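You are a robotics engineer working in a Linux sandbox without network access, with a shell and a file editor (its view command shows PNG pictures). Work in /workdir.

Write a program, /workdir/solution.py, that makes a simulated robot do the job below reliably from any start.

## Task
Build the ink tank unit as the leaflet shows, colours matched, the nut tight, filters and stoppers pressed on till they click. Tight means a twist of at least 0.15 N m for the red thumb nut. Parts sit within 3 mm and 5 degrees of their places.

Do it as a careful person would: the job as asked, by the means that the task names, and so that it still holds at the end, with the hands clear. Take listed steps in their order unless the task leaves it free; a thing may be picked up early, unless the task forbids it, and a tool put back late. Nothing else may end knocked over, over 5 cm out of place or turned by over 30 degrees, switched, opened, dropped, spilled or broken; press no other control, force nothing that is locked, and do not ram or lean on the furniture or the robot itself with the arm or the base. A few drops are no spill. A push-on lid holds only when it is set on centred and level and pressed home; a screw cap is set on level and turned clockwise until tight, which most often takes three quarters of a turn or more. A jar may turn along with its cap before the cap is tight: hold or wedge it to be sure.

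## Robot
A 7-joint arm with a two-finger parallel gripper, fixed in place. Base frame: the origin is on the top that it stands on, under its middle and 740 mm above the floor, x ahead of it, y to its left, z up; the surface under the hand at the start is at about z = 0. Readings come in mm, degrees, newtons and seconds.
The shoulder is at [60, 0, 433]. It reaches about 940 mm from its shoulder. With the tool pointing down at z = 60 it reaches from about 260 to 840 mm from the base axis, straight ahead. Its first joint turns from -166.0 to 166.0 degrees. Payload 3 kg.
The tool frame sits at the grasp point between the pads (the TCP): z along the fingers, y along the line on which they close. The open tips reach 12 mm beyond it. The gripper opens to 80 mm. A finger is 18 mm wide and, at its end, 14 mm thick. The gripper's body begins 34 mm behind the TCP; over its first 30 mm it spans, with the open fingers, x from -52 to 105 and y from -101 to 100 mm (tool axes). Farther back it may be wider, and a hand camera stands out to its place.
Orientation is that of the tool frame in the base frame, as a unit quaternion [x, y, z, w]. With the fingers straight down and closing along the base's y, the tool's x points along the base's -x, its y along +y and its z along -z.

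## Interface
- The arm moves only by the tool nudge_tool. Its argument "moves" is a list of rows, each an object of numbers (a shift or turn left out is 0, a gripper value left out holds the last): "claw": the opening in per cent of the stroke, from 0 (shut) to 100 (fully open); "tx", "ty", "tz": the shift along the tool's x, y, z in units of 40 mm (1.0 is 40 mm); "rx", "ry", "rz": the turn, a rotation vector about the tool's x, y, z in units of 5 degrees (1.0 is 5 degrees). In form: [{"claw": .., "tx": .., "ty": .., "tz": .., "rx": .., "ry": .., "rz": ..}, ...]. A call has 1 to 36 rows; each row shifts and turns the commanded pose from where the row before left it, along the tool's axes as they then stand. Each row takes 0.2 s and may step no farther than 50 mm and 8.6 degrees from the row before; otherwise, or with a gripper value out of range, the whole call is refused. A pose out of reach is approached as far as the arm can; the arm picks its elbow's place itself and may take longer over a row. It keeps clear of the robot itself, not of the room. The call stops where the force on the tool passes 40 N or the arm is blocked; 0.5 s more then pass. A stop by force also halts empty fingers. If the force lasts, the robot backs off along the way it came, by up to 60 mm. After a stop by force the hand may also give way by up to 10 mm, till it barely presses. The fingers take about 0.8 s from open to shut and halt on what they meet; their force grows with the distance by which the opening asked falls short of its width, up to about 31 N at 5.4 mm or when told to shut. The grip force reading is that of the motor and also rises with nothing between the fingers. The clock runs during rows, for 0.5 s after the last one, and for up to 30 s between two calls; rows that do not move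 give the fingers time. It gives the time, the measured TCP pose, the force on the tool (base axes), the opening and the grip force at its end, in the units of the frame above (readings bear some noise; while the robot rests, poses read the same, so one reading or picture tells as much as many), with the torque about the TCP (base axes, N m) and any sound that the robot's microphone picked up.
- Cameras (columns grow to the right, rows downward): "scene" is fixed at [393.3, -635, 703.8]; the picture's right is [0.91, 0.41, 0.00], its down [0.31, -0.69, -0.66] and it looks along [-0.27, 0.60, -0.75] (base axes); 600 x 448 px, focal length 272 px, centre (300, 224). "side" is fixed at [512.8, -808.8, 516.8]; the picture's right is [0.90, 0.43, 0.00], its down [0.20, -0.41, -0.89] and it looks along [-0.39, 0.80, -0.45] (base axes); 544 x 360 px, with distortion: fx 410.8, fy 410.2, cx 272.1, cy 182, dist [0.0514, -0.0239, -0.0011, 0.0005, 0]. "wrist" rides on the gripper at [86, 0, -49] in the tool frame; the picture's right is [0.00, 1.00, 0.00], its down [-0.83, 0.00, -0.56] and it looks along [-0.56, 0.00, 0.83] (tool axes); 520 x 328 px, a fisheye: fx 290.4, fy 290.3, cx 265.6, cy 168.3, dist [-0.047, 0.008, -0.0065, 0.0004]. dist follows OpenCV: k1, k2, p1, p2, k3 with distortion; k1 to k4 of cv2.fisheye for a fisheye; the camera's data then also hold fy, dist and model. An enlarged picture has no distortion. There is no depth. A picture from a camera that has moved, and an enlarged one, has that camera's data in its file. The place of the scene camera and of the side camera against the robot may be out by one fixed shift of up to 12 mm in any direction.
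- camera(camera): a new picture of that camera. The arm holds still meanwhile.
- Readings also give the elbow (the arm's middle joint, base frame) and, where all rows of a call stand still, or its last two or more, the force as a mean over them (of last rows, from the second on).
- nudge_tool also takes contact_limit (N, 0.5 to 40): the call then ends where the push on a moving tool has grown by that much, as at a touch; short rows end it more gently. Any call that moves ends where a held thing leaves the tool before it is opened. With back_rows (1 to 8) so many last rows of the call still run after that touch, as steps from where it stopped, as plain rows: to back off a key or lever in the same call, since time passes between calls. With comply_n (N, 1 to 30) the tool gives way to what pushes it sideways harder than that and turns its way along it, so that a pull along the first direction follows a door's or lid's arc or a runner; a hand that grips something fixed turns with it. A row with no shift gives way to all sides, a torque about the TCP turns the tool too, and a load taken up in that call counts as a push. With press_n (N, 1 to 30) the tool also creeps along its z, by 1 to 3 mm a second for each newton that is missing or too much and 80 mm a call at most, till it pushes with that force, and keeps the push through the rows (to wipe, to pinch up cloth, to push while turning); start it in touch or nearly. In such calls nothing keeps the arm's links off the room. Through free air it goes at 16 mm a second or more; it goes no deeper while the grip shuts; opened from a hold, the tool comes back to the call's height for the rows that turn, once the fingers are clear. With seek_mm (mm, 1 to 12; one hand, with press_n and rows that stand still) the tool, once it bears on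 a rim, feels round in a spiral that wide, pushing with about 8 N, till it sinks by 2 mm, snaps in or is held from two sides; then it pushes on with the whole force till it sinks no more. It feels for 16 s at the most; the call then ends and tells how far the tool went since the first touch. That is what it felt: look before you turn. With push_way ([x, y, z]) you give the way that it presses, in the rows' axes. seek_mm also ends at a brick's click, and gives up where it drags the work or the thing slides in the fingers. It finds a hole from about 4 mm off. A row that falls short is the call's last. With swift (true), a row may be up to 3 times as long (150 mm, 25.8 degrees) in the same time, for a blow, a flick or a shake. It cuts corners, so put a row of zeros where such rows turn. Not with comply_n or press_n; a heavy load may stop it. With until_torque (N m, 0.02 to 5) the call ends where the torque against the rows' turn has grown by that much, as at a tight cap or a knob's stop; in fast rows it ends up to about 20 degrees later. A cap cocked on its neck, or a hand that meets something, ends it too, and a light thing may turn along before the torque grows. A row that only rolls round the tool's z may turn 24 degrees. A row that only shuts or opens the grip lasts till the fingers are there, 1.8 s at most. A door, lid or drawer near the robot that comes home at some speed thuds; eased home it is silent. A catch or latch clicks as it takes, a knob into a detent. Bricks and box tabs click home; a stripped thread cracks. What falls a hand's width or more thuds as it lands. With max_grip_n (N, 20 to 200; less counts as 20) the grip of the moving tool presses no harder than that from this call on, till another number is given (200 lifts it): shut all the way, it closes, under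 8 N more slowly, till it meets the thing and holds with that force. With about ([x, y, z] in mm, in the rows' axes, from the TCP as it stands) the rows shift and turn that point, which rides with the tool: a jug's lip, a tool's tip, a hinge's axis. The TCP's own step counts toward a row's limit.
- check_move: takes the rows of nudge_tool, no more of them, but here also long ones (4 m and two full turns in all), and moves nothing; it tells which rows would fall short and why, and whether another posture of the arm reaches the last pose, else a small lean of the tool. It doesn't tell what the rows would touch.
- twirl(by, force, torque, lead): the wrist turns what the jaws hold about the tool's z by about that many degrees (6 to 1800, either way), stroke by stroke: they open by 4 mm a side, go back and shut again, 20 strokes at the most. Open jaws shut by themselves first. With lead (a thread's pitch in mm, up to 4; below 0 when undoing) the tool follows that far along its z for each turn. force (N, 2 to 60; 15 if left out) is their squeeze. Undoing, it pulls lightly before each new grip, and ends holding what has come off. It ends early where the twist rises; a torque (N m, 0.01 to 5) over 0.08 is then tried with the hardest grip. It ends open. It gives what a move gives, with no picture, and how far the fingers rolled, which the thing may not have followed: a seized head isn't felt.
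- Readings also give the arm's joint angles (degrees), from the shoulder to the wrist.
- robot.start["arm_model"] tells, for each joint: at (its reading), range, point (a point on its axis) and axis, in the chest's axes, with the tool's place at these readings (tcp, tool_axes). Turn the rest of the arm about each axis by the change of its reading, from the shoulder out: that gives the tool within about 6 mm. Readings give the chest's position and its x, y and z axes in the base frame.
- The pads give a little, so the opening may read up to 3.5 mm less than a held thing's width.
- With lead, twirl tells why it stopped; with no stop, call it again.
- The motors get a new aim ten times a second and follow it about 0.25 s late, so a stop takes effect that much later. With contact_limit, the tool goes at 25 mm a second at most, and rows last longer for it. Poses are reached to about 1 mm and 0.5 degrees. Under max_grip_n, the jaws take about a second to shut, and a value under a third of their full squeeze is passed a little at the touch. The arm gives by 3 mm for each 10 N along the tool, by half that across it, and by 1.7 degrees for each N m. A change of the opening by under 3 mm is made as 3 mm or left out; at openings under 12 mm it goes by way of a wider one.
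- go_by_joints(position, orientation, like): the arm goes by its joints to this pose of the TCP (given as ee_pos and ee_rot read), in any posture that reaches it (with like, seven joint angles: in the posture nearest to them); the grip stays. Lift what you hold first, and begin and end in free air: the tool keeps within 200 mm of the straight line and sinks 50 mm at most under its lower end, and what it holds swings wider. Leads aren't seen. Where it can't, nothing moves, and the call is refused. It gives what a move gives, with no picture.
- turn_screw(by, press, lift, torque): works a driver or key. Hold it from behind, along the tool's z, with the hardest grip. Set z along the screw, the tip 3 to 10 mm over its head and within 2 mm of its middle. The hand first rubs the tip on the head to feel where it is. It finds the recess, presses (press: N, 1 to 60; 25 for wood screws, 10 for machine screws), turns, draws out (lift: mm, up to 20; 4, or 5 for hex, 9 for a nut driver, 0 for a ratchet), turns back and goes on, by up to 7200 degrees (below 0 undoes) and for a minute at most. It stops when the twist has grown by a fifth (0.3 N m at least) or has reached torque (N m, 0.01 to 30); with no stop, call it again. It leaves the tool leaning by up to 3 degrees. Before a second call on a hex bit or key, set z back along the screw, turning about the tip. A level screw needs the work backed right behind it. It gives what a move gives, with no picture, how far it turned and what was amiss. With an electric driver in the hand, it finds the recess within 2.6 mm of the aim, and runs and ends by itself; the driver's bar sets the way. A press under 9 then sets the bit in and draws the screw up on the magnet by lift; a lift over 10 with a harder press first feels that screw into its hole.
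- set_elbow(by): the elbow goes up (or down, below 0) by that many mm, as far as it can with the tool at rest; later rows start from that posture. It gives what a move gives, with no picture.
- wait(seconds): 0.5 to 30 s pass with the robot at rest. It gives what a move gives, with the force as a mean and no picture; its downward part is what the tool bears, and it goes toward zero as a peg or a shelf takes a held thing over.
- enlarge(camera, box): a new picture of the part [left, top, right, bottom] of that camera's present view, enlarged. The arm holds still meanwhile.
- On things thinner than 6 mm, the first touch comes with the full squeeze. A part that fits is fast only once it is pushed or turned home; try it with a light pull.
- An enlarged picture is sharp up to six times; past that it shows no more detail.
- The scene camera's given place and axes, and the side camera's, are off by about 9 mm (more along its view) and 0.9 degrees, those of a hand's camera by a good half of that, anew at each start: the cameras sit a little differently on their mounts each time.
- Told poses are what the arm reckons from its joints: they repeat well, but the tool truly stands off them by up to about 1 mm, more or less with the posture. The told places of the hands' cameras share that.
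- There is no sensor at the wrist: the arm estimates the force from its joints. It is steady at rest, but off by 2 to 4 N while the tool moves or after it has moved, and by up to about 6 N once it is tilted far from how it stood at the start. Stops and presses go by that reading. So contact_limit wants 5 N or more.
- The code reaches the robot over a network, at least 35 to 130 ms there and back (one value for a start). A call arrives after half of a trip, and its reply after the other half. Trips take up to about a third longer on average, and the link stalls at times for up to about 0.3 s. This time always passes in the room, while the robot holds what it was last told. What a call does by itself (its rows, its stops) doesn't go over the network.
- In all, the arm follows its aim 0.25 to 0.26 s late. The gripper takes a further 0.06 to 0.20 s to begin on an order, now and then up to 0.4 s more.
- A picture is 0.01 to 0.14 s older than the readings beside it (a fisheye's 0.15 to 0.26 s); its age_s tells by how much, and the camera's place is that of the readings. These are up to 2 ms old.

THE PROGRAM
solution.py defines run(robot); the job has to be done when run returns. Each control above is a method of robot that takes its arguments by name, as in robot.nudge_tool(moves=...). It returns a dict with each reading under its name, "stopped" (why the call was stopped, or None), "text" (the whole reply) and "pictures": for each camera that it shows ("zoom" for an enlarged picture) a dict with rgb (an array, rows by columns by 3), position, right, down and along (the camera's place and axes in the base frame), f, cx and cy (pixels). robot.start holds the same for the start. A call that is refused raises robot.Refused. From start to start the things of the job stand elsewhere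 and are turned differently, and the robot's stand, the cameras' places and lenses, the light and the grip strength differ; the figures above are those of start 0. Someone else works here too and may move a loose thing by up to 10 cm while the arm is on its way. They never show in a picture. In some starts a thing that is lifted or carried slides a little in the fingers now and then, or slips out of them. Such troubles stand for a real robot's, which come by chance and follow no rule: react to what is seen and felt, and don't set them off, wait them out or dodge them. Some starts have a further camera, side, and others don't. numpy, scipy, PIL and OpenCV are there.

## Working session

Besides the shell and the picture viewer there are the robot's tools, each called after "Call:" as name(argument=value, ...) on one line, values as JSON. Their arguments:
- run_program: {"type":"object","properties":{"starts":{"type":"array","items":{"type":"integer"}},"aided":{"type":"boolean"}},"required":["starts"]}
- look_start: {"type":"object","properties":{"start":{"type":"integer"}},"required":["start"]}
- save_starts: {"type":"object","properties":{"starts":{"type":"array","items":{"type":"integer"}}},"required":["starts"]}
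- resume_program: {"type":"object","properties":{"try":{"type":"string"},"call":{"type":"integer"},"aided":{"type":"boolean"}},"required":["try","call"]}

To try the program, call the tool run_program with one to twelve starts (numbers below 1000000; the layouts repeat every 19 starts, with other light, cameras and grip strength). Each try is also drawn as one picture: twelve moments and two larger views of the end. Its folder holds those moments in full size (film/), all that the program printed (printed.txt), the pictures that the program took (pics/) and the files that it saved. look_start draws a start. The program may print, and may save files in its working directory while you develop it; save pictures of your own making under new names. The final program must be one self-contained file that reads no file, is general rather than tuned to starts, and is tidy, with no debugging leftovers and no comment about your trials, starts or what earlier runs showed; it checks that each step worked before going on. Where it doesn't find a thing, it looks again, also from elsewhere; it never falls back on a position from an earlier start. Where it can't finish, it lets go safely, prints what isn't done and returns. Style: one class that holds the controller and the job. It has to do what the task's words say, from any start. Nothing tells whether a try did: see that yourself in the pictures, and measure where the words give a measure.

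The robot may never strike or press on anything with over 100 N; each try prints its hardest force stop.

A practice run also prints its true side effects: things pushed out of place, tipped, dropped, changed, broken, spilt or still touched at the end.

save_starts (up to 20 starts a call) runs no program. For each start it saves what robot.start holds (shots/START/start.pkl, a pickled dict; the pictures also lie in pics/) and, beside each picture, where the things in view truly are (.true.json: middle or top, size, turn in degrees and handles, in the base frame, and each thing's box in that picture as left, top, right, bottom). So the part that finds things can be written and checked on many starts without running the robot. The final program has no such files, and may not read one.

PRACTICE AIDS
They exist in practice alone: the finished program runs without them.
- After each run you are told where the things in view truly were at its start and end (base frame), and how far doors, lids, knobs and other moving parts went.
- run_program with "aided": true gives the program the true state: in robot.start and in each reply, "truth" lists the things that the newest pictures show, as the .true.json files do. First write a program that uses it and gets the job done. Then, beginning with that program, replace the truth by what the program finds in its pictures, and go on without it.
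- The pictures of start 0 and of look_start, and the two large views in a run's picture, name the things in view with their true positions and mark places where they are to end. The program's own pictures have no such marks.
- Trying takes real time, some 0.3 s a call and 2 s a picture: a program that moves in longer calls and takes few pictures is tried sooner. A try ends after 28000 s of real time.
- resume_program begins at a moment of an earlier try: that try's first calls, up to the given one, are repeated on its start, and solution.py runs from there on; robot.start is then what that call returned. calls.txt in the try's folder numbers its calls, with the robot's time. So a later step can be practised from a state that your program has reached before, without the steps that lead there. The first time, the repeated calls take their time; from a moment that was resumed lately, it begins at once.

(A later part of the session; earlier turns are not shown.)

```bash
cd /workdir && cat src/a_head.py src/b_shapes.py src/c_motion.py
```

```text
"""Builds the ink tank unit: tanks, clamp bar, thumb nut, air filters, stoppers.

Lengths are in mm, angles in degrees, poses are 4 x 4 matrices in the base frame.
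"""
from contextlib import suppress
from functools import lru_cache
from itertools import compress, product
from types import SimpleNamespace

import cv2
import numpy as np
from scipy.spatial import ConvexHull
from scipy.spatial.transform import Rotation

COLOURS = ("cyan", "magenta", "yellow", "black")
HUES = {"magenta": -4.0, "red": 38.0, "wood": 66.0, "yellow": 85.0, "cyan": 217.0}

# The unit, in the holder's frame: x along the row of bays, y to the back, z up from the table.
BAY_X = dict(zip(COLOURS, (-77.8, -32.0, 32.0, 77.8)))
BAY_HALF, BAY_WALL, BAY_FLOOR, BAY_RIM = (20.5, 25.6), (2.5, 2.9), 10.0, 33.5
POST_TOP, STUD_TOP, THREAD_PITCH = 80.5, 105.0, 1.0
TANK_HALF, TANK_HEIGHT, TANK_ROUND, PORT_HEIGHT = (20.0, 25.0), 75.0, 2.0, 8.0
PORT_Y = {"stopper": -16.0, "filter": 16.0}
BAR_HALF, BAR_HOLE = (100.0, 6.5, 5.0), 3.7
LEAFLET_WIDTH, LEAFLET_RUN, LEAFLET_TOP, LEAFLET_DEPTH = 420.0, 135.0, 265.0, 193.0
TABLE, CUPBOARD = 0.3, 760.0

# The trays: the tanks' tray has two rests for the bar, the fittings' rack has rings and pegs (radius, top, y).
TRAY_HALF, TRAY_RIM, TRAY_FLOOR, WOOD_TOP = (144.0, 153.5), 4.0, 6.3, 14.3
BAR_RESTS, REST_HALF = ((-20.0, 40.0), (-20.0, -80.0)), (18.0, 5.0)
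RACK_ROWS, RACK_X = ((10.0, WOOD_TOP, -100.0), (2.8, 15.3, -35.0)), (-90.0, -30.0, 30.0, 90.0)

# Turned parts, from their lower end up: radius, foot, top, chamfer at the foot and at the top.
TURNED = {
    "stopper": ((4.7, 0.0, 6.5, 1.2, 0.0), (8.0, 6.5, 19.5, 0.3, 1.5)),
    "filter": ((6.2, 0.0, 9.0, 0.5, 0.0), (8.5, 9.0, 19.0, 1.0, 1.0), (2.8, 19.0, 25.0, 0.0, 0.3)),
    "nut": ((12.3, 0.0, 15.0, 0.6, 0.6),),
}
MIDDLE = {"stopper": 11.0, "filter": 13.0, "nut": 7.5, "tank": 37.5, "holder": 15.0,
          "bar": 0.0, "leaflet": 0.0, "fingers": 0.0, "tray": 10.0, "rack": 10.0}

# For the search in pictures: its steps for each kind of thing, and the points that it goes by if not the middle.
GRAIN = {"stopper": 2.0, "filter": 2.0, "nut": 2.5, "bar": 3.0, "holder": 3.0, "tank": 4.0,
         "leaflet": 10.0, "fingers": 1.5, "tray": 3.0, "rack": 3.0}
YAW_STEP = {"bar": 3, "leaflet": 3, "holder": 4, "tank": 15}
ANCHOR = {"holder": (BAY_X["magenta"], -36.0, 9.8), "leaflet": (0.0, 0.0, 0.0)}

# For a close look at each kind of thing: the camera's distance and the picture's span.
CLOSE_UP = {"stopper": (210, 90), "filter": (210, 90), "nut": (210, 90), "tank": (250, 170), "bar": (270, 270),
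            "holder": (300, 290)}
# The share of an outline that must show for a thing to count as seen.
SEEN = 0.5

# For each kind of part: the heights along it at which the pads may take it, how far above its seat
# it first meets the unit, and the height above its seat from which it is sighted in.
GRIP_AT = {"stopper": (13, 15, 17, 19), "filter": (14, 16, 18, 20), "nut": (11.3,), "tank": (66, 71), "bar": (1,)}
ENTRY = {"stopper": 6.5, "filter": 8.0, "nut": 10.0, "tank": 23.5, "bar": 20.0}
HOVER = {"stopper": 35.0, "filter": 35.0, "nut": 40.0, "tank": 100.0, "bar": 55.0}

# Where the whole unit is taken to slide it: the bays' cross walls, else the stud or the nut (width, heights).
WALL_X, STUD_HANDLE, NUT_HANDLE = (54.9, 99.5), (6.0, (97, 105, 109)), (26.0, (106, 109))
# How far a tray may be slid from its place to make room for the hand.
TRAY_PLAY = 35.0

# Pushes in newtons, and the nut's twist in newton metres.
TOUCH, DRAG, TIGHT = 7.0, 25.0, 0.25
PRESS = {"stopper": 28.0, "filter": 28.0, "nut": 6.0, "tank": 12.0, "bar": 10.0}

# How many goes a part gets (one that ends in a slip counts a fifth), and how many may fail in a row.
MOST_TRIES, MOST_TROUBLES = 8, 25

# The hand, in the tool's frame.
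PAD_Z, PAD_HALF, FINGER_TIP, CAMERA_SLANT = 3.3, (8.7, 8.0), 11.8, 34.0
PITCHES = (-26, -14, 0, 14, 28, 38, 44, 48, 52)
SLACK, RELEASE, APPROACH, SIGHT_GAP = 8.0, 4.0, 40.0, 40.0


def pose(shift=(0, 0, 0), turn=(0, 0, 0)):
    """A pose from a shift and a rotation vector."""
    matrix = np.eye(4)
    matrix[:3, :3] = Rotation.from_rotvec(turn, degrees=True).as_matrix()
    matrix[:3, 3] = shift
    return matrix


def turn_of(matrix):
    """The rotation vector of a pose or of a stack of poses."""
    return Rotation.from_matrix(matrix[..., :3, :3]).as_rotvec(degrees=True)


def carry(matrix, points):
    """Points given in a pose's frame, in the frame that the pose is given in."""
    return np.asarray(points, float) @ matrix[:3, :3].T + matrix[:3, 3]


def unit(vector):
    vector = np.asarray(vector, float)
    return vector / (np.linalg.norm(vector, axis=-1, keepdims=True) + 1e-12)


def heading(vector):
    return np.degrees(np.arctan2(vector[1], vector[0]))


def raised(matrix, by):
    return pose((0, 0, by)) @ matrix


def backed(tool, by):
    return tool @ pose((0, 0, -by))


def lean_of(grip):
    """How far from straight down the tool points when the part that it holds stands upright."""
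    return np.degrees(np.arccos(np.clip(-grip[2, 2], -1, 1)))


def swung(matrix, start, end, about):
    """The pose turned about a point by the least turn that takes one direction to another."""
    axis = np.cross(start, end)
    angle = np.degrees(np.arctan2(np.linalg.norm(axis), np.dot(start, end)))
    return pose(about, angle * unit(axis)) @ pose(-np.asarray(about)) @ matrix


def spun(matrix, step):
    """The pose turned about its own z by all multiples of the step."""
    return np.array([matrix @ pose(turn=(0, 0, angle)) for angle in range(0, 360, step)])


def hand_pose(place, yaw, pitch=0.0, roll=0.0):
    """The tool pointing down with its camera trailing the heading yaw; pitch raises the camera, roll is about the heading."""
    return pose(place, (0, 0, yaw)) @ pose(turn=(roll, 0, 0)) @ pose(turn=(0, 180 + pitch, 0))


def on_tray(frame, point, margin=0.0):
    return np.all(np.abs(carry(np.linalg.inv(frame), point)[:2]) < np.add(TRAY_HALF, margin))


def turns(axis, angles):
    """Rotation matrices about one axis, for an array of angles."""
    skew, angles = np.cross(np.eye(3), axis), np.radians(angles)[..., None, None]
    return np.eye(3) + np.sin(angles) * skew + (1 - np.cos(angles)) * (skew @ skew)


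def turned(matrices, vectors):
    return (matrices @ np.asarray(vectors)[..., None])[..., 0]


def angle_about(axis, start, end):
    """The turn about the axis that takes start towards end."""
    return np.degrees(np.arctan2(np.cross(start, end) @ axis, np.sum(start * end, -1) - (start @ axis) * (end @ axis)))


def two_angles(outer, inner, start, end, branch):
    """The turns about two square axes that take start to end (nan: none); branch is 1 or -1."""
    a, b = (end @ outer)[..., None], (start @ inner)[..., None]
    left = np.sum(start * start, -1, keepdims=True) - a * a - b * b
    between = a * outer + b * inner + branch * np.sqrt(np.where(left < -0.01, np.nan, np.abs(left))) * np.cross(outer, inner)
    return angle_about(outer, between, end), angle_about(inner, start, between)


def box(low, high, frame=None, pad=0.0):
    """A box as its middle's pose and its half sizes."""
    low, high = np.array(low, float), np.array(high, float)
    middle = pose((low + high) / 2)
    return (middle if frame is None else frame @ middle), np.abs(high - low) / 2 + pad


def drum(radius, foot, top, frame, pad=0.0, sides=8):
    """Boxes that together make a prism round a cylinder."""
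    x, y = (radius + pad) * np.array((1, np.tan(np.pi / sides)))
    return [box((-x, -y, foot - pad), (x, y, top + pad), frame @ pose(turn=(0, 0, 360 * side / sides)))
            for side in range(sides // 2)]


def corners(boxes):
    signs = np.array([(x, y, z) for x in (-1, 1) for y in (-1, 1) for z in (-1, 1)])
    return np.vstack([carry(frame, signs * half) for frame, half in boxes])


def box_gaps(frames, halves, others, most=40.0):
    """Least gap, up to `most`, between each of N sets of moving boxes and the other boxes."""
    gaps = np.full(len(frames), most)
    if not others or not len(frames):
        return gaps
    if len(frames) > 32:
        return np.concatenate([box_gaps(part, halves, others, most) for part in np.array_split(frames, 2)])
    fixed, sizes = np.array([b[0] for b in others]), np.array([b[1] for b in others])
    spans = np.einsum("naij,aj->nai", np.abs(frames[..., :3, :3]), halves) + most
    extents = np.einsum("bij,bj->bi", np.abs(fixed[:, :3, :3]), sizes)
    middles = frames[..., :3, 3]
    near = np.all((fixed[:, :3, 3] - extents < (middles + spans).max(axis=(0, 1)))
                  & (fixed[:, :3, 3] + extents > (middles - spans).min(axis=(0, 1))), axis=1)
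    fixed, sizes, extents = fixed[near], sizes[near], extents[near]
    offset = middles[:, :, None] - fixed[:, :3, 3]
    n, a, b = np.nonzero(np.all(np.abs(offset) < spans[:, :, None] + extents, axis=3))
    offset = np.einsum("pji,pj->pi", fixed[b, :3, :3], offset[n, a, b])
    own = np.einsum("pji,pjk->pki", fixed[b, :3, :3], frames[n, a, :3, :3])
    square = np.broadcast_to(np.eye(3), own.shape)
    crossed = np.cross(square[:, :, None], own[:, None]).reshape(-1, 9, 3)
    axes = unit(np.concatenate([square, own, crossed], axis=1))
    apart = (np.abs(axes @ offset[..., None]) - np.abs(axes) @ sizes[b][..., None]
             - np.abs(axes @ own.transpose(0, 2, 1)) @ halves[a][..., None])[..., 0]
    apart[np.linalg.norm(axes, axis=2) < 0.5] = -np.inf
    np.minimum.at(gaps, n, apart.max(axis=1, initial=-np.inf))
    return gaps



def hidden(eye, points, boxes):
    """Which points lie in or behind one of the boxes, seen from the eye."""
    frames, halves = np.array([b[0] for b in boxes]), np.array([b[1] for b in boxes])
    start = np.einsum("bji,bj->bi", frames[:, :3, :3], eye - frames[:, :3, 3])[:, None]
    rays = (points - eye) @ frames[:, :3, :3] + 1e-9
    low, high = (-halves[:, None] - start) / rays, (halves[:, None] - start) / rays
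    enter, leave = np.minimum(low, high).max(axis=2), np.maximum(low, high).min(axis=2)
    return np.any((0 < enter) & (enter < np.minimum(leave, 1)), axis=0)


def pierced(eye, points, planes, depth):
    """Which rays from the eye through the points enter a convex solid before `depth` times their length."""
    rates = (points - eye) @ planes[:, :3].T + 1e-9
    cuts = -(planes[:, :3] @ eye + planes[:, 3] + 0.1) / rates
    return np.where(rates < 0, cuts, 0).max(axis=1) < np.where(rates > 0, cuts, depth).min(axis=1).clip(max=depth)


def ring(radius, height, y=0.0):
    angles = np.radians(np.arange(0, 360, 15))
    return np.column_stack([radius * np.cos(angles), y + radius * np.sin(angles), np.full(24, height)])


def on_axis(heights):
    return [(0, 0, height) for height in heights]


def solid(tone, points):
    """A convex piece of a thing that shows in a tone."""
    points = np.array(list(points), float)
    return SimpleNamespace(tone=tone, points=points, planes=np.unique(ConvexHull(points).equations.round(5), axis=0))


def patch(tone, points, facing):
    """A flat piece that shows from one side."""
    return SimpleNamespace(tone=tone, points=np.array(list(points), float), planes=None, facing=unit(facing))


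def lathed(tone, radius, foot, top, lower=0.0, upper=0.0, y=0.0):
    return solid(tone, np.vstack([ring(radius - lower, foot, y), ring(radius, foot + lower, y),
                                  ring(radius, top - upper, y), ring(radius - upper, top, y)]))


def rounded(tone, half, height, radius):
    """A block with rounded edges."""
    signs = np.array(list(product((-1, 1), repeat=3)))
    core = signs * (np.array((*half, height / 2)) - radius) + (0, 0, height / 2)
    return solid(tone, (core[:, None] + signs[:, None] * radius * unit(signs[1:] > 0)).reshape(-1, 3))


def woodwork(kind):
    """A tray's wooden blocks, by two corners each, and its wooden cylinders, as x, y, radius and top."""
    (x, y), rests = TRAY_HALF, BAR_RESTS * (kind == "tray")
    blocks = [((side * x, -y), (side * (x - TRAY_RIM), y)) for side in (-1, 1)]
    blocks += [((-x, side * y), (x, side * (y - TRAY_RIM))) for side in (-1, 1)]
    blocks += [(np.subtract(rest, REST_HALF), np.add(rest, REST_HALF)) for rest in rests]
    return ([((*low, TRAY_FLOOR + 1), (*high, WOOD_TOP)) for low, high in blocks],
            [(x, y, radius, top) for x in RACK_X * (kind == "rack") for radius, top, y in RACK_ROWS])


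@lru_cache(maxsize=None)
def pieces(kind, colour):
    """What a thing looks like."""
    up, front = (0, 0, 1), (0, -1, 0)
    if kind == "nut":
        return [lathed(colour, *TURNED[kind][0]), patch("dark", ring(3, 15), up), patch("dark", ring(3, 0), (0, 0, -1))]
    if kind in TURNED:
        tones = ("white", colour, "white") if kind == "filter" else (colour, colour)
        return [lathed(tone, *part) for tone, part in zip(tones, TURNED[kind])]
    if kind == "bar":
        x, y, z = BAR_HALF
        return [patch("white", product((0.5 - x, x - 0.5), (0.1 - y, y - 0.1), [z]), up), patch("dark", ring(BAR_HOLE, z), up)]
    if kind == "fingers":
        x, back, tip, inner = 8.65, -4.5, 10.7, SIGHT_GAP / 2
        return [part for side in (-1, 1) for part in (
            patch("black", product([x], (side * inner, side * (inner + 9.33)), (back, tip)), (1, 0, 0)),
            patch("white", product([x], (side * (inner + 9.33), side * (inner + 14.2)), (back, tip)), (1, 0, 0)),
            patch("black", product((-x, x), (side * inner, side * (inner + 8.2)), [back]), (0, 0, -1)))]
    if colour == "wood":
        blocks, cylinders = woodwork(kind)
        return ([solid(colour, product(*zip(*block))) for block in blocks]
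                + [solid(colour, np.vstack([ring(radius, z, y) for z in (TRAY_FLOOR, top)]) + (x, 0, 0))
                   for x, y, radius, top in cylinders])
    if kind == "leaflet":
        edges = ((0, 2), (LEAFLET_RUN, LEAFLET_TOP))
        return [patch("white", [(side * LEAFLET_WIDTH / 2, *edge) for side in (-1, 1) for edge in edges],
                      (0, -LEAFLET_TOP, LEAFLET_RUN))]
    if kind == "tank":
        top = TANK_HEIGHT + PORT_HEIGHT
        return [rounded(colour, TANK_HALF, TANK_HEIGHT, TANK_ROUND),
                patch("edge", product(*((0.5 - half, half - 0.5) for half in TANK_HALF), [TANK_HEIGHT - 0.5]), up),
                lathed("edge", 7.5, TANK_HEIGHT, top, 0, 0.5, PORT_Y["stopper"]),
                lathed("edge", 3.0, TANK_HEIGHT, top, 0, 0.7, PORT_Y["filter"]),
                patch("dark", ring(4.9, top, PORT_Y["stopper"]), up),
                patch("white", product((-13, 13), [-TANK_HALF[1] - 0.1], (33, 68)), front)]
    x, y = np.add(BAY_HALF, BAY_WALL)
    found = [rounded("black", (115, 45), 9.2, 1.5),
             lathed("dark", 5, 8, POST_TOP), lathed("dark", 3, POST_TOP, STUD_TOP, 0, 1)]
    for side in (-1, 1):
        ends = side * (BAY_X["yellow"] - x), side * (BAY_X["black"] + x)
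        found += [solid(None, product(ends, (-y, y), (8, BAY_RIM))), patch("white", product(ends, (-y, y), [BAY_RIM]), up)]
< truncated lines 310-479 >
...+ moved[:, :3, 3])
            axes.append(moved[:, :3, :3] @ axis)
            step = np.tile(np.eye(4), (len(joints), 1, 1))
            step[:, :3, :3] = turns(axis, angles)
            step[:, :3, 3] = pivot - step[:, :3, :3] @ pivot
            moved = moved @ step
        return moved @ self.zero_tool, np.stack(pivots, 1), np.stack(axes, 1)

    def follow(self, goals, seeds):
        """Joint angles near the seeds for tool poses, and which of the poses they reach."""
        goals = np.array(goals)
        joints = np.array(np.broadcast_to(seeds, (len(goals), 7)), float)
        for _ in range(25):
            tools, pivots, axes = self.forward(joints)
            miss = np.hstack([(goals[:, :3, 3] - tools[:, :3, 3]) / 250,
                              np.radians(turn_of(goals @ np.linalg.inv(tools)))])
            if np.abs(miss).max() < 1e-4:
                break
            jacobian = np.concatenate([np.cross(axes, tools[:, None, :3, 3] - pivots) / 250, axes], 2)
            normal = jacobian.transpose(0, 2, 1) @ jacobian + 2e-4 * np.eye(6)
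            step = np.degrees(jacobian @ np.linalg.solve(normal, miss[..., None]))[..., 0]
            joints += step / np.maximum(1, np.abs(step).max(axis=1, keepdims=True) / 15)
            joints = np.clip(joints, self.limits[:, 0] + 1, self.limits[:, 1] - 1)
        return joints, np.linalg.norm(miss, axis=1) < 0.003

    def solutions(self, goals):
        """For each tool pose a row of postures that reach it, spread over the last joint's range, with costs."""
        shoulder, elbow, wrist, flange = self.pivots[[1, 3, 5, 6]]
        axes, moved = self.axes, (np.array(goals) @ np.linalg.inv(self.zero_tool))[:, None]
        roll = np.arange(self.limits[6, 0] + 8, self.limits[6, 1] - 7, 6.0) - self.zero[6]
        turn = moved[..., :3, :3] @ turns(axes[6], -roll)
        reach = turned(moved[..., :3, :3], flange) + moved[..., :3, 3] + turned(turn, wrist - flange) - shoulder
        fore, upper = wrist - elbow, shoulder - elbow
        cosine = (fore @ fore + upper @ upper - np.sum(reach * reach, -1)) / (2 * np.linalg.norm(fore) * np.linalg.norm(upper))
        folded = angle_about(axes[3], fore, upper)
        bend = folded - np.sign(folded) * np.degrees(np.arccos(np.where(np.abs(cosine) < 0.99, cosine, np.nan)))
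        found = []
        for wrist_branch in (1, -1):
            twist, tilt = two_angles(axes[4], axes[5], -turned(np.swapaxes(turn, -1, -2), reach),
                                     turned(turns(axes[3], -bend), upper) - fore, wrist_branch)
            rest = turn @ turns(axes[5], -tilt) @ turns(axes[4], -twist) @ turns(axes[3], -bend)
            for shoulder_branch in (1, -1):
                pan, lean = two_angles(axes[0], axes[1], axes[2], turned(rest, axes[2]), shoulder_branch)
                swivel = angle_about(axes[2], axes[1], turned(turns(axes[1], -lean) @ turns(axes[0], -pan) @ rest, axes[1]))
                found.append(np.stack([pan, lean, swivel, bend, twist, tilt, roll + 0 * pan], -1))
        middle = self.limits.mean(axis=1)
        joints = (np.concatenate(found, 1) + self.zero - middle + 180) % 360 - 180 + middle
        room = self.room(joints)
        costs = (np.sum(12 / np.maximum(room, 1), -1) + (joints[..., 2] / 45) ** 2 + (joints[..., 4] / 90) ** 2
                 + np.maximum(-joints[..., 1] - 20, 0) / 5 + np.maximum(np.abs(joints[..., 4]) - 90, 0) / 10)
        allowed = (room.min(axis=-1) > 3.5) & (np.abs(joints[..., 2]) < 85) & (joints[..., 1] > -35)
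        return joints, np.where(allowed, costs, np.inf)

    def room(self, joints):
        """How far joints are from their limits."""
        return np.minimum(joints - self.limits[:, 0], self.limits[:, 1] - joints)

    def postures(self, tools, boxes, starts=None):
        """The best posture at each tool pose, or at its start, from which the arm can come to it, and its cost."""
        low, costs = self.solutions(tools)
        high, high_costs = (low, costs) if starts is None else self.solutions(starts)
        costs = np.maximum(costs, high_costs) + np.nan_to_num(np.abs(high - low).max(axis=-1), nan=np.inf) ** 2 / 900
        row, some = np.nonzero(costs < np.minimum(costs.min(axis=1, keepdims=True) + 2.5, 1e3))
        gaps = np.minimum(self.arm_clearance(low[row, some], boxes), self.arm_clearance(high[row, some], boxes))
        total = np.full(costs.shape, np.inf)
        total[row, some] = np.where(gaps > 0, costs[row, some] + 10 / np.maximum(gaps, 1), np.inf)
        return high[np.arange(len(high)), total.argmin(axis=1)], total.min(axis=1)

    # ------------------------------------------------------------------ clearance

    @staticmethod
    def solids(kind, frame, pad=0.0):
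        """The boxes that a thing of this kind fills; with the leaflet go the wall behind it and the cupboard above."""
        if kind in TURNED:
            return [b for radius, foot, top, _, _ in TURNED[kind] for b in drum(radius, foot, top, frame, pad)]
        if kind == "bar":
            return [box(-np.array(BAR_HALF), BAR_HALF, frame, pad)]
        if kind == "tank":
            (x, y), top = TANK_HALF, TANK_HEIGHT + PORT_HEIGHT
            return [box((-x, -y, 0), (x, y, TANK_HEIGHT), frame, pad),
                    box((-3, PORT_Y["filter"] - 3, TANK_HEIGHT), (3, PORT_Y["filter"] + 3, top), frame, pad),
                    *drum(7.5, TANK_HEIGHT, top, frame @ pose((0, PORT_Y["stopper"], 0)), pad)]
        if kind in ("tray", "rack"):
            blocks, cylinders = woodwork(kind)
            return [box(*block, frame, pad) for block in blocks] + [
                b for x, y, radius, top in cylinders for b in drum(radius, 0, top, frame @ pose((x, y, 0)), pad)]
        if kind == "holder":
            return [box((-115, -45, 0), (115, 45, BAY_FLOOR), frame, pad),
                    box((-101, -28.5, 0), (101, 28.5, BAY_RIM), frame, pad),
                    box((-5, -5, 0), (5, 5, POST_TOP), frame, pad), box((-3, -3, 0), (3, 3, STUD_TOP), frame, pad)]
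        slope = np.degrees(np.arctan2(LEAFLET_TOP, LEAFLET_RUN))
        half, length = LEAFLET_WIDTH / 2, np.hypot(LEAFLET_RUN, LEAFLET_TOP)
        return [box((-half, 0, -110), (half, length, 0), frame @ pose(turn=(slope, 0, 0)), pad + 6),
                box((-2000, LEAFLET_DEPTH - 20, -100), (2000, 1000, 2000), frame),
                box((-2000, LEAFLET_DEPTH - 400, CUPBOARD), (2000, 1000, 2000), frame)]

    def obstacles(self, *ignored):
        """The boxes of the robot's stand and of all things but the ignored and the held one."""
        column = pose(self.pivots[0] * (1, 1, 0))
        boxes = [box((-211, -141, 63), (146, 216, 101)), box((-100, -95, 100), (100, 95, 125)),
                 box((-220, 120, 100), (-120, 220, 1500)), *drum(125, 0, 62, pose()),
                 *drum(80, 100, 180, column, sides=20), *drum(94, 180, 490, column)]
        for thing in self.things.values():
            if thing.pose is not None and thing is not self.held and all(thing is not i for i in ignored):
                boxes += self.solids(thing.kind, thing.pose, thing.doubt)
        return boxes

    def floors(self):
        """The boxes of the table and of the trays' floors."""
        return [box((-3000, -3000, -500), (3000, 3000, 0))] + [
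            box((*np.negative(TRAY_HALF), -9), (*TRAY_HALF, TRAY_FLOOR - TABLE), tray.pose)
            for tray in self.trays if tray.pose is not None]

    def floor_at(self, point):
        return TRAY_FLOOR if any(tray.pose is not None and on_tray(tray.pose, point) for tray in self.trays) else TABLE

    @staticmethod
    def hand_boxes(opening, closed=None):
        """The hand's boxes, with a margin on all but the fingers, which may sweep to `closed`."""
        inner, outer = (opening if closed is None else closed) / 2, opening / 2
        boxes = [box((-19, -101, -60), (19, 101, -34), pad=2), box((-26, -101, -80), (26, 101, -48), pad=2),
                 box((-32, -104, -140), (32, 104, -66), pad=3), box((-52, -18, -76), (-20, 18, -42), pad=2),
                 box((-17, -16, -26), (17, 16, 1), pose((86, 0, -49), (0, -34, 0)), 4),
                 box((20, -8, -100), (90, 8, -66), pad=3), box((-48, -48, -262), (48, 48, -100), pad=6)]
        for side in (1, -1):
            boxes += [box((-8.7, side * inner, -6), (8.7, side * (outer + 14.2), FINGER_TIP)),
                      box((-9.5, side * (inner + 6), -14), (9.5, side * (outer + 19), -6)),
                      box((-10.5, side * (inner + 6), -34), (10.5, side * (outer + 26), -14))]
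        return boxes

    def clearance(self, tools, boxes, opening, closed=None, load=(), most=25.0):
        """Least gap between the boxes and the hand with its load, for each tool pose."""
        parts = self.hand_boxes(opening, closed) + list(load)
        frames = np.reshape(tools, (-1, 1, 4, 4)) @ np.array([part[0] for part in parts])
        return box_gaps(frames, np.array([part[1] for part in parts]), boxes, most)

    def arm_clearance(self, joints, boxes):
        """Least gap between the boxes and the forearm, which bulges to one side at the wrist, for each posture."""
        _, pivots, axes = self.forward(joints)
        frames = np.tile(np.eye(4), (len(joints), 1, 1, 1))
        frames[:, 0, :3, :3] = np.stack([np.cross(axes[:, 5], axes[:, 4]), axes[:, 5], axes[:, 4]], 2)
        frames[:, 0, :3, 3] = pivots[:, 5] + 38 * axes[:, 5] - 75 * axes[:, 4]
        return box_gaps(frames, np.array([(52.0, 94.0, 126.0)]), boxes + self.floors(), 25.0)

    def load(self):
        """The held thing's boxes in the tool's frame."""
        return self.solids(self.held.kind, self.held.grip, 1.0) if self.held else []

    # ------------------------------------------------------------------ moves

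    def rows(self, goal, step=30.0, turn=6.0, start=None):
        """Rows that lead straight to the goal."""
        change = np.linalg.inv(self.tool if start is None else start) @ goal
        shift, twist = change[:3, 3], turn_of(change)
        count = int(np.ceil(max(np.linalg.norm(shift) / step, np.linalg.norm(twist) / turn, 1e-6)))
        rows = []
        for done in range(count):
            local = pose(turn=twist * done / count)[:3, :3].T @ shift
            values = np.concatenate([local / 40, twist / 5]) / count
            rows.append(dict(zip(("tx", "ty", "tz", "rx", "ry", "rz"), values.tolist())))
        return rows

    def nudge(self, rows, **options):
        for first in range(0, len(rows), 36):
            reply = self.note(self.robot.nudge_tool(moves=rows[first:first + 36], **options))
            if reply["stopped"]:
                break
        return reply

    def line(self, goal, step=30.0):
        """Goes straight to the goal. A second move makes up for what the arm had given under a push."""
        for _ in range(2):
            if self.nudge(self.rows(goal, step))["stopped"]:
                break
            if np.linalg.norm(self.tool[:3, 3] - goal[:3, 3]) < 4:
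                return
        raise RuntimeError("the arm was held up")

    def rest(self):
        self.note(self.robot.wait(seconds=0.5))

    def set_opening(self, opening):
        self.nudge([{"claw": float(np.clip(opening / 0.8, 0, 100))}])
        if self.held is None and self.gap > opening + 5:
            self.nudge([{"claw": min((self.gap + SLACK) / 0.8, 100)}])
            raise RuntimeError("something is between the fingers")

    def go(self, joints):
        if not self.travel(joints):
            raise RuntimeError("I find no clear way for the arm")

    def path_gaps(self, stations, boxes):
        """Gaps along straight joint moves through the stations."""
        path = []
        for first, second in zip(stations, stations[1:]):
            ends = self.forward(np.array([first, second]))[0][:, :3, 3]
            count = 3 + int(np.abs(second - first).max() / 6 + np.linalg.norm(ends[1] - ends[0]) / 20)
            path.append(np.linspace(first, second, count))
        path = np.vstack(path)
        return np.minimum(self.clearance(self.forward(path)[0], boxes, self.gap, load=self.load()),
                          self.arm_clearance(path, boxes))

    def route(self, joints):
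        """Stations of a clear way by the joints from here to there, or None."""
        boxes = self.obstacles() + self.floors()
        ends = np.array([self.joints, joints])
        tools = self.forward(ends)[0]
        ways = [[]]
        for out, height in product((0, 90), (150, 200, 260, 330, 400)):
            lifts = [pose((*out * unit(tool[:2, 3] - self.pivots[0, :2]), max(0.0, height - tool[2, 3]))) @ tool for tool in tools]
            above, reached = self.follow(lifts, ends)
            for side in np.flatnonzero(~reached):
                lifts[side][:2, 3] = self.pivots[0, :2] + 450 * unit(lifts[side][:2, 3] - self.pivots[0, :2])
                above[side] = self.follow([lifts[side]], ends[side])[0][0]
            between = np.array([0, -10, 0, 145, 0, 45, 0]) + above * (1, 0, 0, 0, 0, 0, 1)
            between[:, 0] += above[:, 2]
            ways += [[above[0]], [above[1]], list(above), [above[0], between.mean(axis=0), above[1]],
                     [above[0], *between, above[1]]]
        best, best_gap = None, 0.0
        for way in ways:
            stations = [ends[0], *way, ends[1]]
            gaps = self.path_gaps(stations, boxes)
            count = np.arange(len(gaps))
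            wanted = np.minimum(np.minimum(gaps[0] - 1 + 2 * count, gaps[-1] - 1 + 2 * count[::-1]), 25)
            if np.all(gaps >= wanted):
                return stations
            least = np.min(gaps - np.minimum(wanted, min(gaps[0], gaps[-1], 9) - 1.5))
            if least > best_gap:
                best, best_gap = stations, least
        return best

    def hop(self, joints, halvings=3):
        """One straight move by the joints, made in halves if it is refused. Tells whether it got there."""
        goal = self.forward(joints[None])[0][0]
        try:
            reply = self.note(self.robot.go_by_joints(
                position=goal[:3, 3].tolist(), like=joints.tolist(),
                orientation=Rotation.from_matrix(goal[:3, :3]).as_quat().tolist()))
        except self.robot.Refused:
            return halvings > 0 and all(self.hop(end, halvings - 1) for end in ((self.joints + joints) / 2, joints))
        if reply["stopped"]:
            raise RuntimeError("the arm was held up")
        return True

    def travel(self, joints):
        """Goes by the joints to a posture, round all known things. Tells whether it got there."""
        stations = self.route(joints)
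        if stations is None:
            return False
        for first, second in zip(stations, stations[1:]):
            hops = int(np.ceil(np.max((np.abs(second - first) - 0.5) / (50, 50, 50, 50, 50, 50, 100 if self.held else 400))))
            if not all(self.hop(end) for end in np.linspace(first, second, hops + 1)[1:]):
                return False
        return True
```

```bash
cd /workdir && sed -n 100,230p src/b_shapes.py; sed -n 1,50p src/c_motion.py; cat src/d_look.py
```

```text
    for side in (-1, 1):
        ends = side * (BAY_X["yellow"] - x), side * (BAY_X["black"] + x)
        found += [solid(None, product(ends, (-y, y), (8, BAY_RIM))), patch("white", product(ends, (-y, y), [BAY_RIM]), up)]
    for tone, middle in BAY_X.items():
        found.append(patch("dark", product(middle + BAY_HALF[0] * np.array((-1, 1)), (-BAY_HALF[1], BAY_HALF[1]), [BAY_RIM]), up))
        found.append(patch(tone, product((middle - 17, middle + 17), [-y - 0.2], (16, 29)), front))
        if tone in HUES:
            found.append(patch(tone, product((middle - 17, middle + 17), (-41, -30.7), [9.8]), up))
    return found


def chroma(logs):
    """The colour of pixels, given by the logarithms of red, green and blue, as complex numbers."""
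    return logs @ np.array([0.707 + 0.408j, -0.707 + 0.408j, -0.816j], np.complex64)


def toned(logs, tone):
    """How strongly pixels show a tone."""
    if tone in HUES:
        along = chroma(logs) * np.exp(-1j * np.radians(HUES[tone])).astype(np.complex64)
        return 0.5 * np.maximum(along.real - 2 * np.abs(along.imag), 0)
    return logs @ np.full(3, 1 / 3 if tone == "white" else -1 / 3, np.float32)


def eye_of(picture):
    """A picture's camera as a pose: x to the right, y down, z along the view."""
    eye = pose(picture["position"])
    eye[:3, :3] = Rotation.from_matrix(np.array([picture[key] for key in ("right", "down", "along")]).T).as_matrix()
    return eye


def project(view, points):
    """Pixels and depths of points."""
    local = (points - view.eye[:3, 3]) @ view.eye[:3, :3]
    return view.centre + view.f * local[..., :2] / np.maximum(local[..., 2:], 1), local[..., 2]


def on_plane(view, pixels, height):
    """The points at a height that pixels show."""
    rays = (pixels - view.centre) @ view.eye[:3, :2].T + view.f * view.eye[:3, 2]
    return view.eye[:3, 3] + rays * (height - view.eye[2, 3]) / np.minimum(rays[..., 2:], -1)


def in_picture(view, pixels, margin=4):
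    return np.all((pixels >= margin) & (pixels < np.array(view.logs.shape[1::-1]) - margin), axis=-1)


def outline(view, thing, frame, spacing):
    """Points on the contours that a thing shows at a pose: places, pixels, outward normals and tones."""
    eye, parts = carry(np.linalg.inv(frame), view.eye[:3, 3]), pieces(thing.kind, thing.colour)
    places, normals, tones = [np.zeros((0, 3))], [np.zeros((0, 2))], []
    for part in parts:
        if part.tone is None or part.planes is None and unit(eye - part.points.mean(axis=0)) @ part.facing < 0.17:
            continue
        pixels, depths = project(view, carry(frame, part.points))
        if depths.min() < 2:
            continue
        loop = cv2.convexHull(pixels.astype(np.float32), returnPoints=False)[:, 0]
        sides = part.points[np.roll(loop, -1)] - part.points[loop]
        lengths = np.linalg.norm(pixels[np.roll(loop, -1)] - pixels[loop], axis=1) * depths.mean() / view.f + 1e-9
        count = int(np.clip(lengths.sum() / spacing, 10, 150))
        along = (np.arange(count) + 0.5) / count * lengths.sum()
        side = np.searchsorted(np.cumsum(lengths), along)
        points = part.points[loop[side]] + sides[side] * (1 - (np.cumsum(lengths)[side] - along) / lengths[side])[:, None]
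        keep = np.ones(count, bool)
        for other in parts:
            if other is not part and other.planes is not None:
                keep &= ~pierced(eye, points, other.planes, 9.0 if other.tone == part.tone in (*COLOURS, "wood") else 1.0)
        places.append(carry(frame, points[keep]))
        normals.append(unit(pixels[np.roll(loop, -1)] - pixels[loop])[side[keep], ::-1] * (1, -1))
        tones += [part.tone] * keep.sum()
    places = np.vstack(places)
    return SimpleNamespace(places=places, pixels=project(view, places)[0], normals=np.vstack(normals), tones=np.array(tones, str))


def contrasts(view, contour, shifts, width):
    """How well the tones inside and outside a contour agree with the picture, for each shift of it (-1 to 1)."""
    total, weight = np.zeros(len(shifts), np.float32), 1e-6
    for tone in set(contour.tones):
        key = tone, int(round(2 * np.log2(width)))
        if key not in view.blurred:
            image = toned(view.logs, tone)
            if tone in ("black", "white"):
                image = image - 1.5 * np.maximum(np.abs(chroma(view.logs)) - 0.2, 0)
            image = cv2.GaussianBlur(image, (0, 0), width / 2.5)
            view.blurred[key] = np.pad(image, 1, constant_values=np.nan)
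        image, some = view.blurred[key], contour.tones == tone
        sides = []
        for way in (-width, width):
            grid = (shifts[:, None] + contour.pixels[some] + way * contour.normals[some] + 1.5).astype(np.int32)
            sides.append(image[grid[..., 1].clip(0, image.shape[0] - 1), grid[..., 0].clip(0, image.shape[1] - 1)])
        step = np.nan_to_num(sides[0] - sides[1])
        step = np.abs(step) if tone == "edge" else step
        total += np.mean(step / (np.abs(step) + 0.1), axis=1) * np.sqrt(some.sum())
        weight += np.sqrt(some.sum())
    return total / weight


def edges(view, contour, reach):
    """For each contour point, how far out along its normal the best edge of its tone lies, and its strength (0 to 1)."""
    steps = np.arange(-np.ceil(reach) - 3, np.ceil(reach) + 3.1, 0.5)
    grid = contour.pixels[:, None] + steps[:, None] * contour.normals[:, None]
    sideways = contour.normals[:, None, ::-1] * (1.5, -1.5)
    logs = sum(cv2.remap(view.logs, (grid + way * sideways).astype(np.float32), None, cv2.INTER_LINEAR,
                         borderMode=cv2.BORDER_REPLICATE) for way in (-1, 0, 1)) / 3
    slopes, steps = np.zeros((len(grid), len(steps) - 4)), steps[2:-2]
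    for tone in set(contour.tones):
        some = contour.tones == tone
        profile = toned(logs[some], tone)
        slope = profile[:, :-4] - profile[:, 4:]
        slopes[some] = slope if tone in HUES else np.maximum(slope, -slope if tone == "edge" else -0.4 * slope)
    peaks = np.where((slopes > 0.02) & (slopes >= np.roll(slopes, 1, 1)) & (slopes > np.roll(slopes, -1, 1)), slopes, 0)
    neutral = np.isin(contour.tones, ("black", "white"))
    peaks[neutral] *= np.abs(chroma(logs[neutral, :-4])) < 0.45
    each = np.arange(len(grid))
    best = np.argmax(np.sqrt(peaks) * np.exp(-0.5 * (steps / reach) ** 2) * (np.abs(steps) <= reach), axis=1)
    changes = np.exp(logs[:, :-4]) - np.exp(logs[:, 4:])
    weights = np.maximum(np.sum(changes * changes[each, best][:, None], axis=2), 1e-6) ** 3
    weights *= np.abs(steps - steps[best, None]) <= 2.5
    return weights @ steps / weights.sum(axis=1), np.minimum(peaks[each, best] / 0.06, 1)


def best_of(fits):
    return max(fits, key=lambda fit: fit.evidence)


class InkUnitBuilder:
    """The controller (kinematics, planning, moves, sight) and the job."""

    def __init__(self, robot):
        self.robot = robot
        names = [("holder", "holder", "magenta"), ("leaflet", "leaflet", None),
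                 ("fittings tray", "rack", "wood"), ("tank tray", "tray", "wood")]
        names += [(f"{colour} tank", "tank", colour) for colour in COLOURS] + [("thumb nut", "nut", "red")]
        names += [(f"{colour} {kind}", kind, colour) for kind in ("filter", "stopper") for colour in COLOURS]
        self.things = {name: SimpleNamespace(name=name, kind=kind, colour=colour, pose=None, home=None, grip=None,
                                             width=None, doubt=5.0, tries=0, failed=[], begun=False, seated=False)
                       for name, kind, colour in names + [("clamp bar", "bar", None)]}
        self.holder, self.leaflet = self.things["holder"], self.things["leaflet"]
        self.trays = [thing for thing in self.things.values() if thing.colour == "wood"]
        self.held, self.clicked, self.known_ground = None, False, None
        self.note(robot.start)
        self.lens = robot.start["pictures"]["wrist"]
        self.camera = np.linalg.inv(self.tool) @ eye_of(self.lens)
        self.mount = np.zeros(6)
        model = robot.start["arm_model"]
        chest = np.array(robot.start["chest position"], float)
        self.zero, self.limits = np.array(model["at"]), np.array(model["range"])
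        self.pivots, self.axes = np.array(model["point"]) + chest, unit(model["axis"])
        self.zero_tool = pose(np.array(model["tcp"]) + chest)
        self.zero_tool[:3, :3] = Rotation.from_matrix(np.array(model["tool_axes"]).T).as_matrix()

    def note(self, reply):
        """Keeps the readings of a reply. A hard knock or a loss ends whatever was being done."""
        self.tool = pose(reply["ee_pos"])
        self.tool[:3, :3] = Rotation.from_quat(reply["ee_rot"]).as_matrix()
        self.joints = np.array(reply["joint angles"], float)
        self.gap = reply["finger_gap"]
        self.clicked |= "snap" in str(reply.get("heard"))
        if "passed its limit" in str(reply.get("stopped")):
            self.holder.doubt = 5.0
        if any(words in str(reply.get("stopped")) for words in ("passed its limit", "left the tool")):
            raise RuntimeError(reply["stopped"].split(";")[0])
        return reply

    # ------------------------------------------------------------------ kinematics

    def forward(self, joints):
        """Tool poses, joint pivots and joint axes for rows of joint angles."""
        moved = np.tile(np.eye(4), (len(joints), 1, 1))
        pivots, axes = [], []
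        for angles, pivot, axis in zip((joints - self.zero).T, self.pivots, self.axes):
            pivots.append(moved[:, :3, :3] @ pivot + moved[:, :3, 3])
            axes.append(moved[:, :3, :3] @ axis)
            step = np.tile(np.eye(4), (len(joints), 1, 1))

    # ------------------------------------------------------------------ pictures

    def look(self, target, span):
        """An enlarged picture from the hand's camera that covers `span` round the target."""
        self.rest()
        lens, local = self.lens, carry(np.linalg.inv(self.tool @ self.camera), target)
        angle = np.arctan2(np.linalg.norm(local[:2]), local[2])
        radius = lens["f"] * angle * (1 + np.dot(lens["dist"], angle ** np.arange(2, 9, 2)))
        size = np.array(lens["rgb"].shape[1::-1])
        half = np.clip(lens["f"] * np.arctan2(span / 2, np.linalg.norm(local)), size[0] / 12, size[1] / 2)
        middle = np.clip((lens["cx"], lens["cy"]) + radius * unit(local[:2]), half, size - half)
        window = [int(round(value)) for value in (*(middle - half), *(middle + half))]
        picture = self.robot.enlarge(camera="wrist", box=window)["pictures"]["zoom"]
        hand = [(self.tool @ frame, half + 1) for frame, half in self.hand_boxes(self.gap)[-6:] + self.load()]
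        logs = np.log(cv2.GaussianBlur(picture["rgb"].astype(np.float32), (0, 0), 0.8) + 12)
        return self.settle_eye(SimpleNamespace(logs=logs, blurred={}, told=eye_of(picture), tool=self.tool, hand=hand,
                                               f=picture["f"], centre=np.array((picture["cx"], picture["cy"])) - 0.5))

    def face(self, target, distance, slants, unlike=(), ignored=(), towards=None):
        """Takes the camera to a clear view of the target, at one of the slants from the vertical.

        Each slant comes with how far above the picture's middle the target is to lie; a held part hides the middle.
        It shuns the lines of sight of the views `unlike` and favours the heading `towards`. Tells whether it got there.
        """
        tools, eyes = [], []
        for yaw, (slant, aside) in product(range(0, 360, 20), slants):
            aside = 20 if self.held else aside
            tool = hand_pose((0, 0, 0), yaw, CAMERA_SLANT - slant - aside)
            eye = tool @ self.camera @ pose(turn=(aside, 0, 0))
            tools.append(pose(target - carry(eye, (0, 0, distance))) @ tool)
            eyes.append(target - distance * eye[:3, 2])
        tools, boxes = np.array(tools), self.obstacles()
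        sights = unit(target - np.array(eyes))
        joints, costs = self.postures(tools, boxes)
        costs += np.abs(joints - self.joints) @ (2, 1, 1, 1, 1, 1, 0.5) / 100
        costs[self.clearance(tools, boxes + self.floors(), self.gap, load=self.load()) < 15] = np.inf
        around, screens = target + 10 * np.array([(0, 0, 0), (1, 0, 0), (-1, 0, 0), (0, 1, 0), (0, -1, 0)]), self.obstacles(*ignored)
        costs += [20 * hidden(eye, around, screens).mean() for eye in eyes]
        for view in unlike:
            apart = np.degrees(np.arccos(np.clip(sights @ unit(target - view.told[:3, 3]), -1, 1)))
            costs += np.maximum(45 - apart, 0) / 3
        if towards is not None:
            costs += 6 * (1 - unit(sights[:, :2]) @ unit(towards[:2]))
        if any(costs[index] < np.inf and self.travel(joints[index]) for index in np.argsort(costs)[:6]):
            return True
        flatter = [(slant + 10, aside) for slant, aside in slants if slant < 50]
        return bool(flatter) and self.face(target, distance + 15, flatter, unlike, ignored, towards)
```

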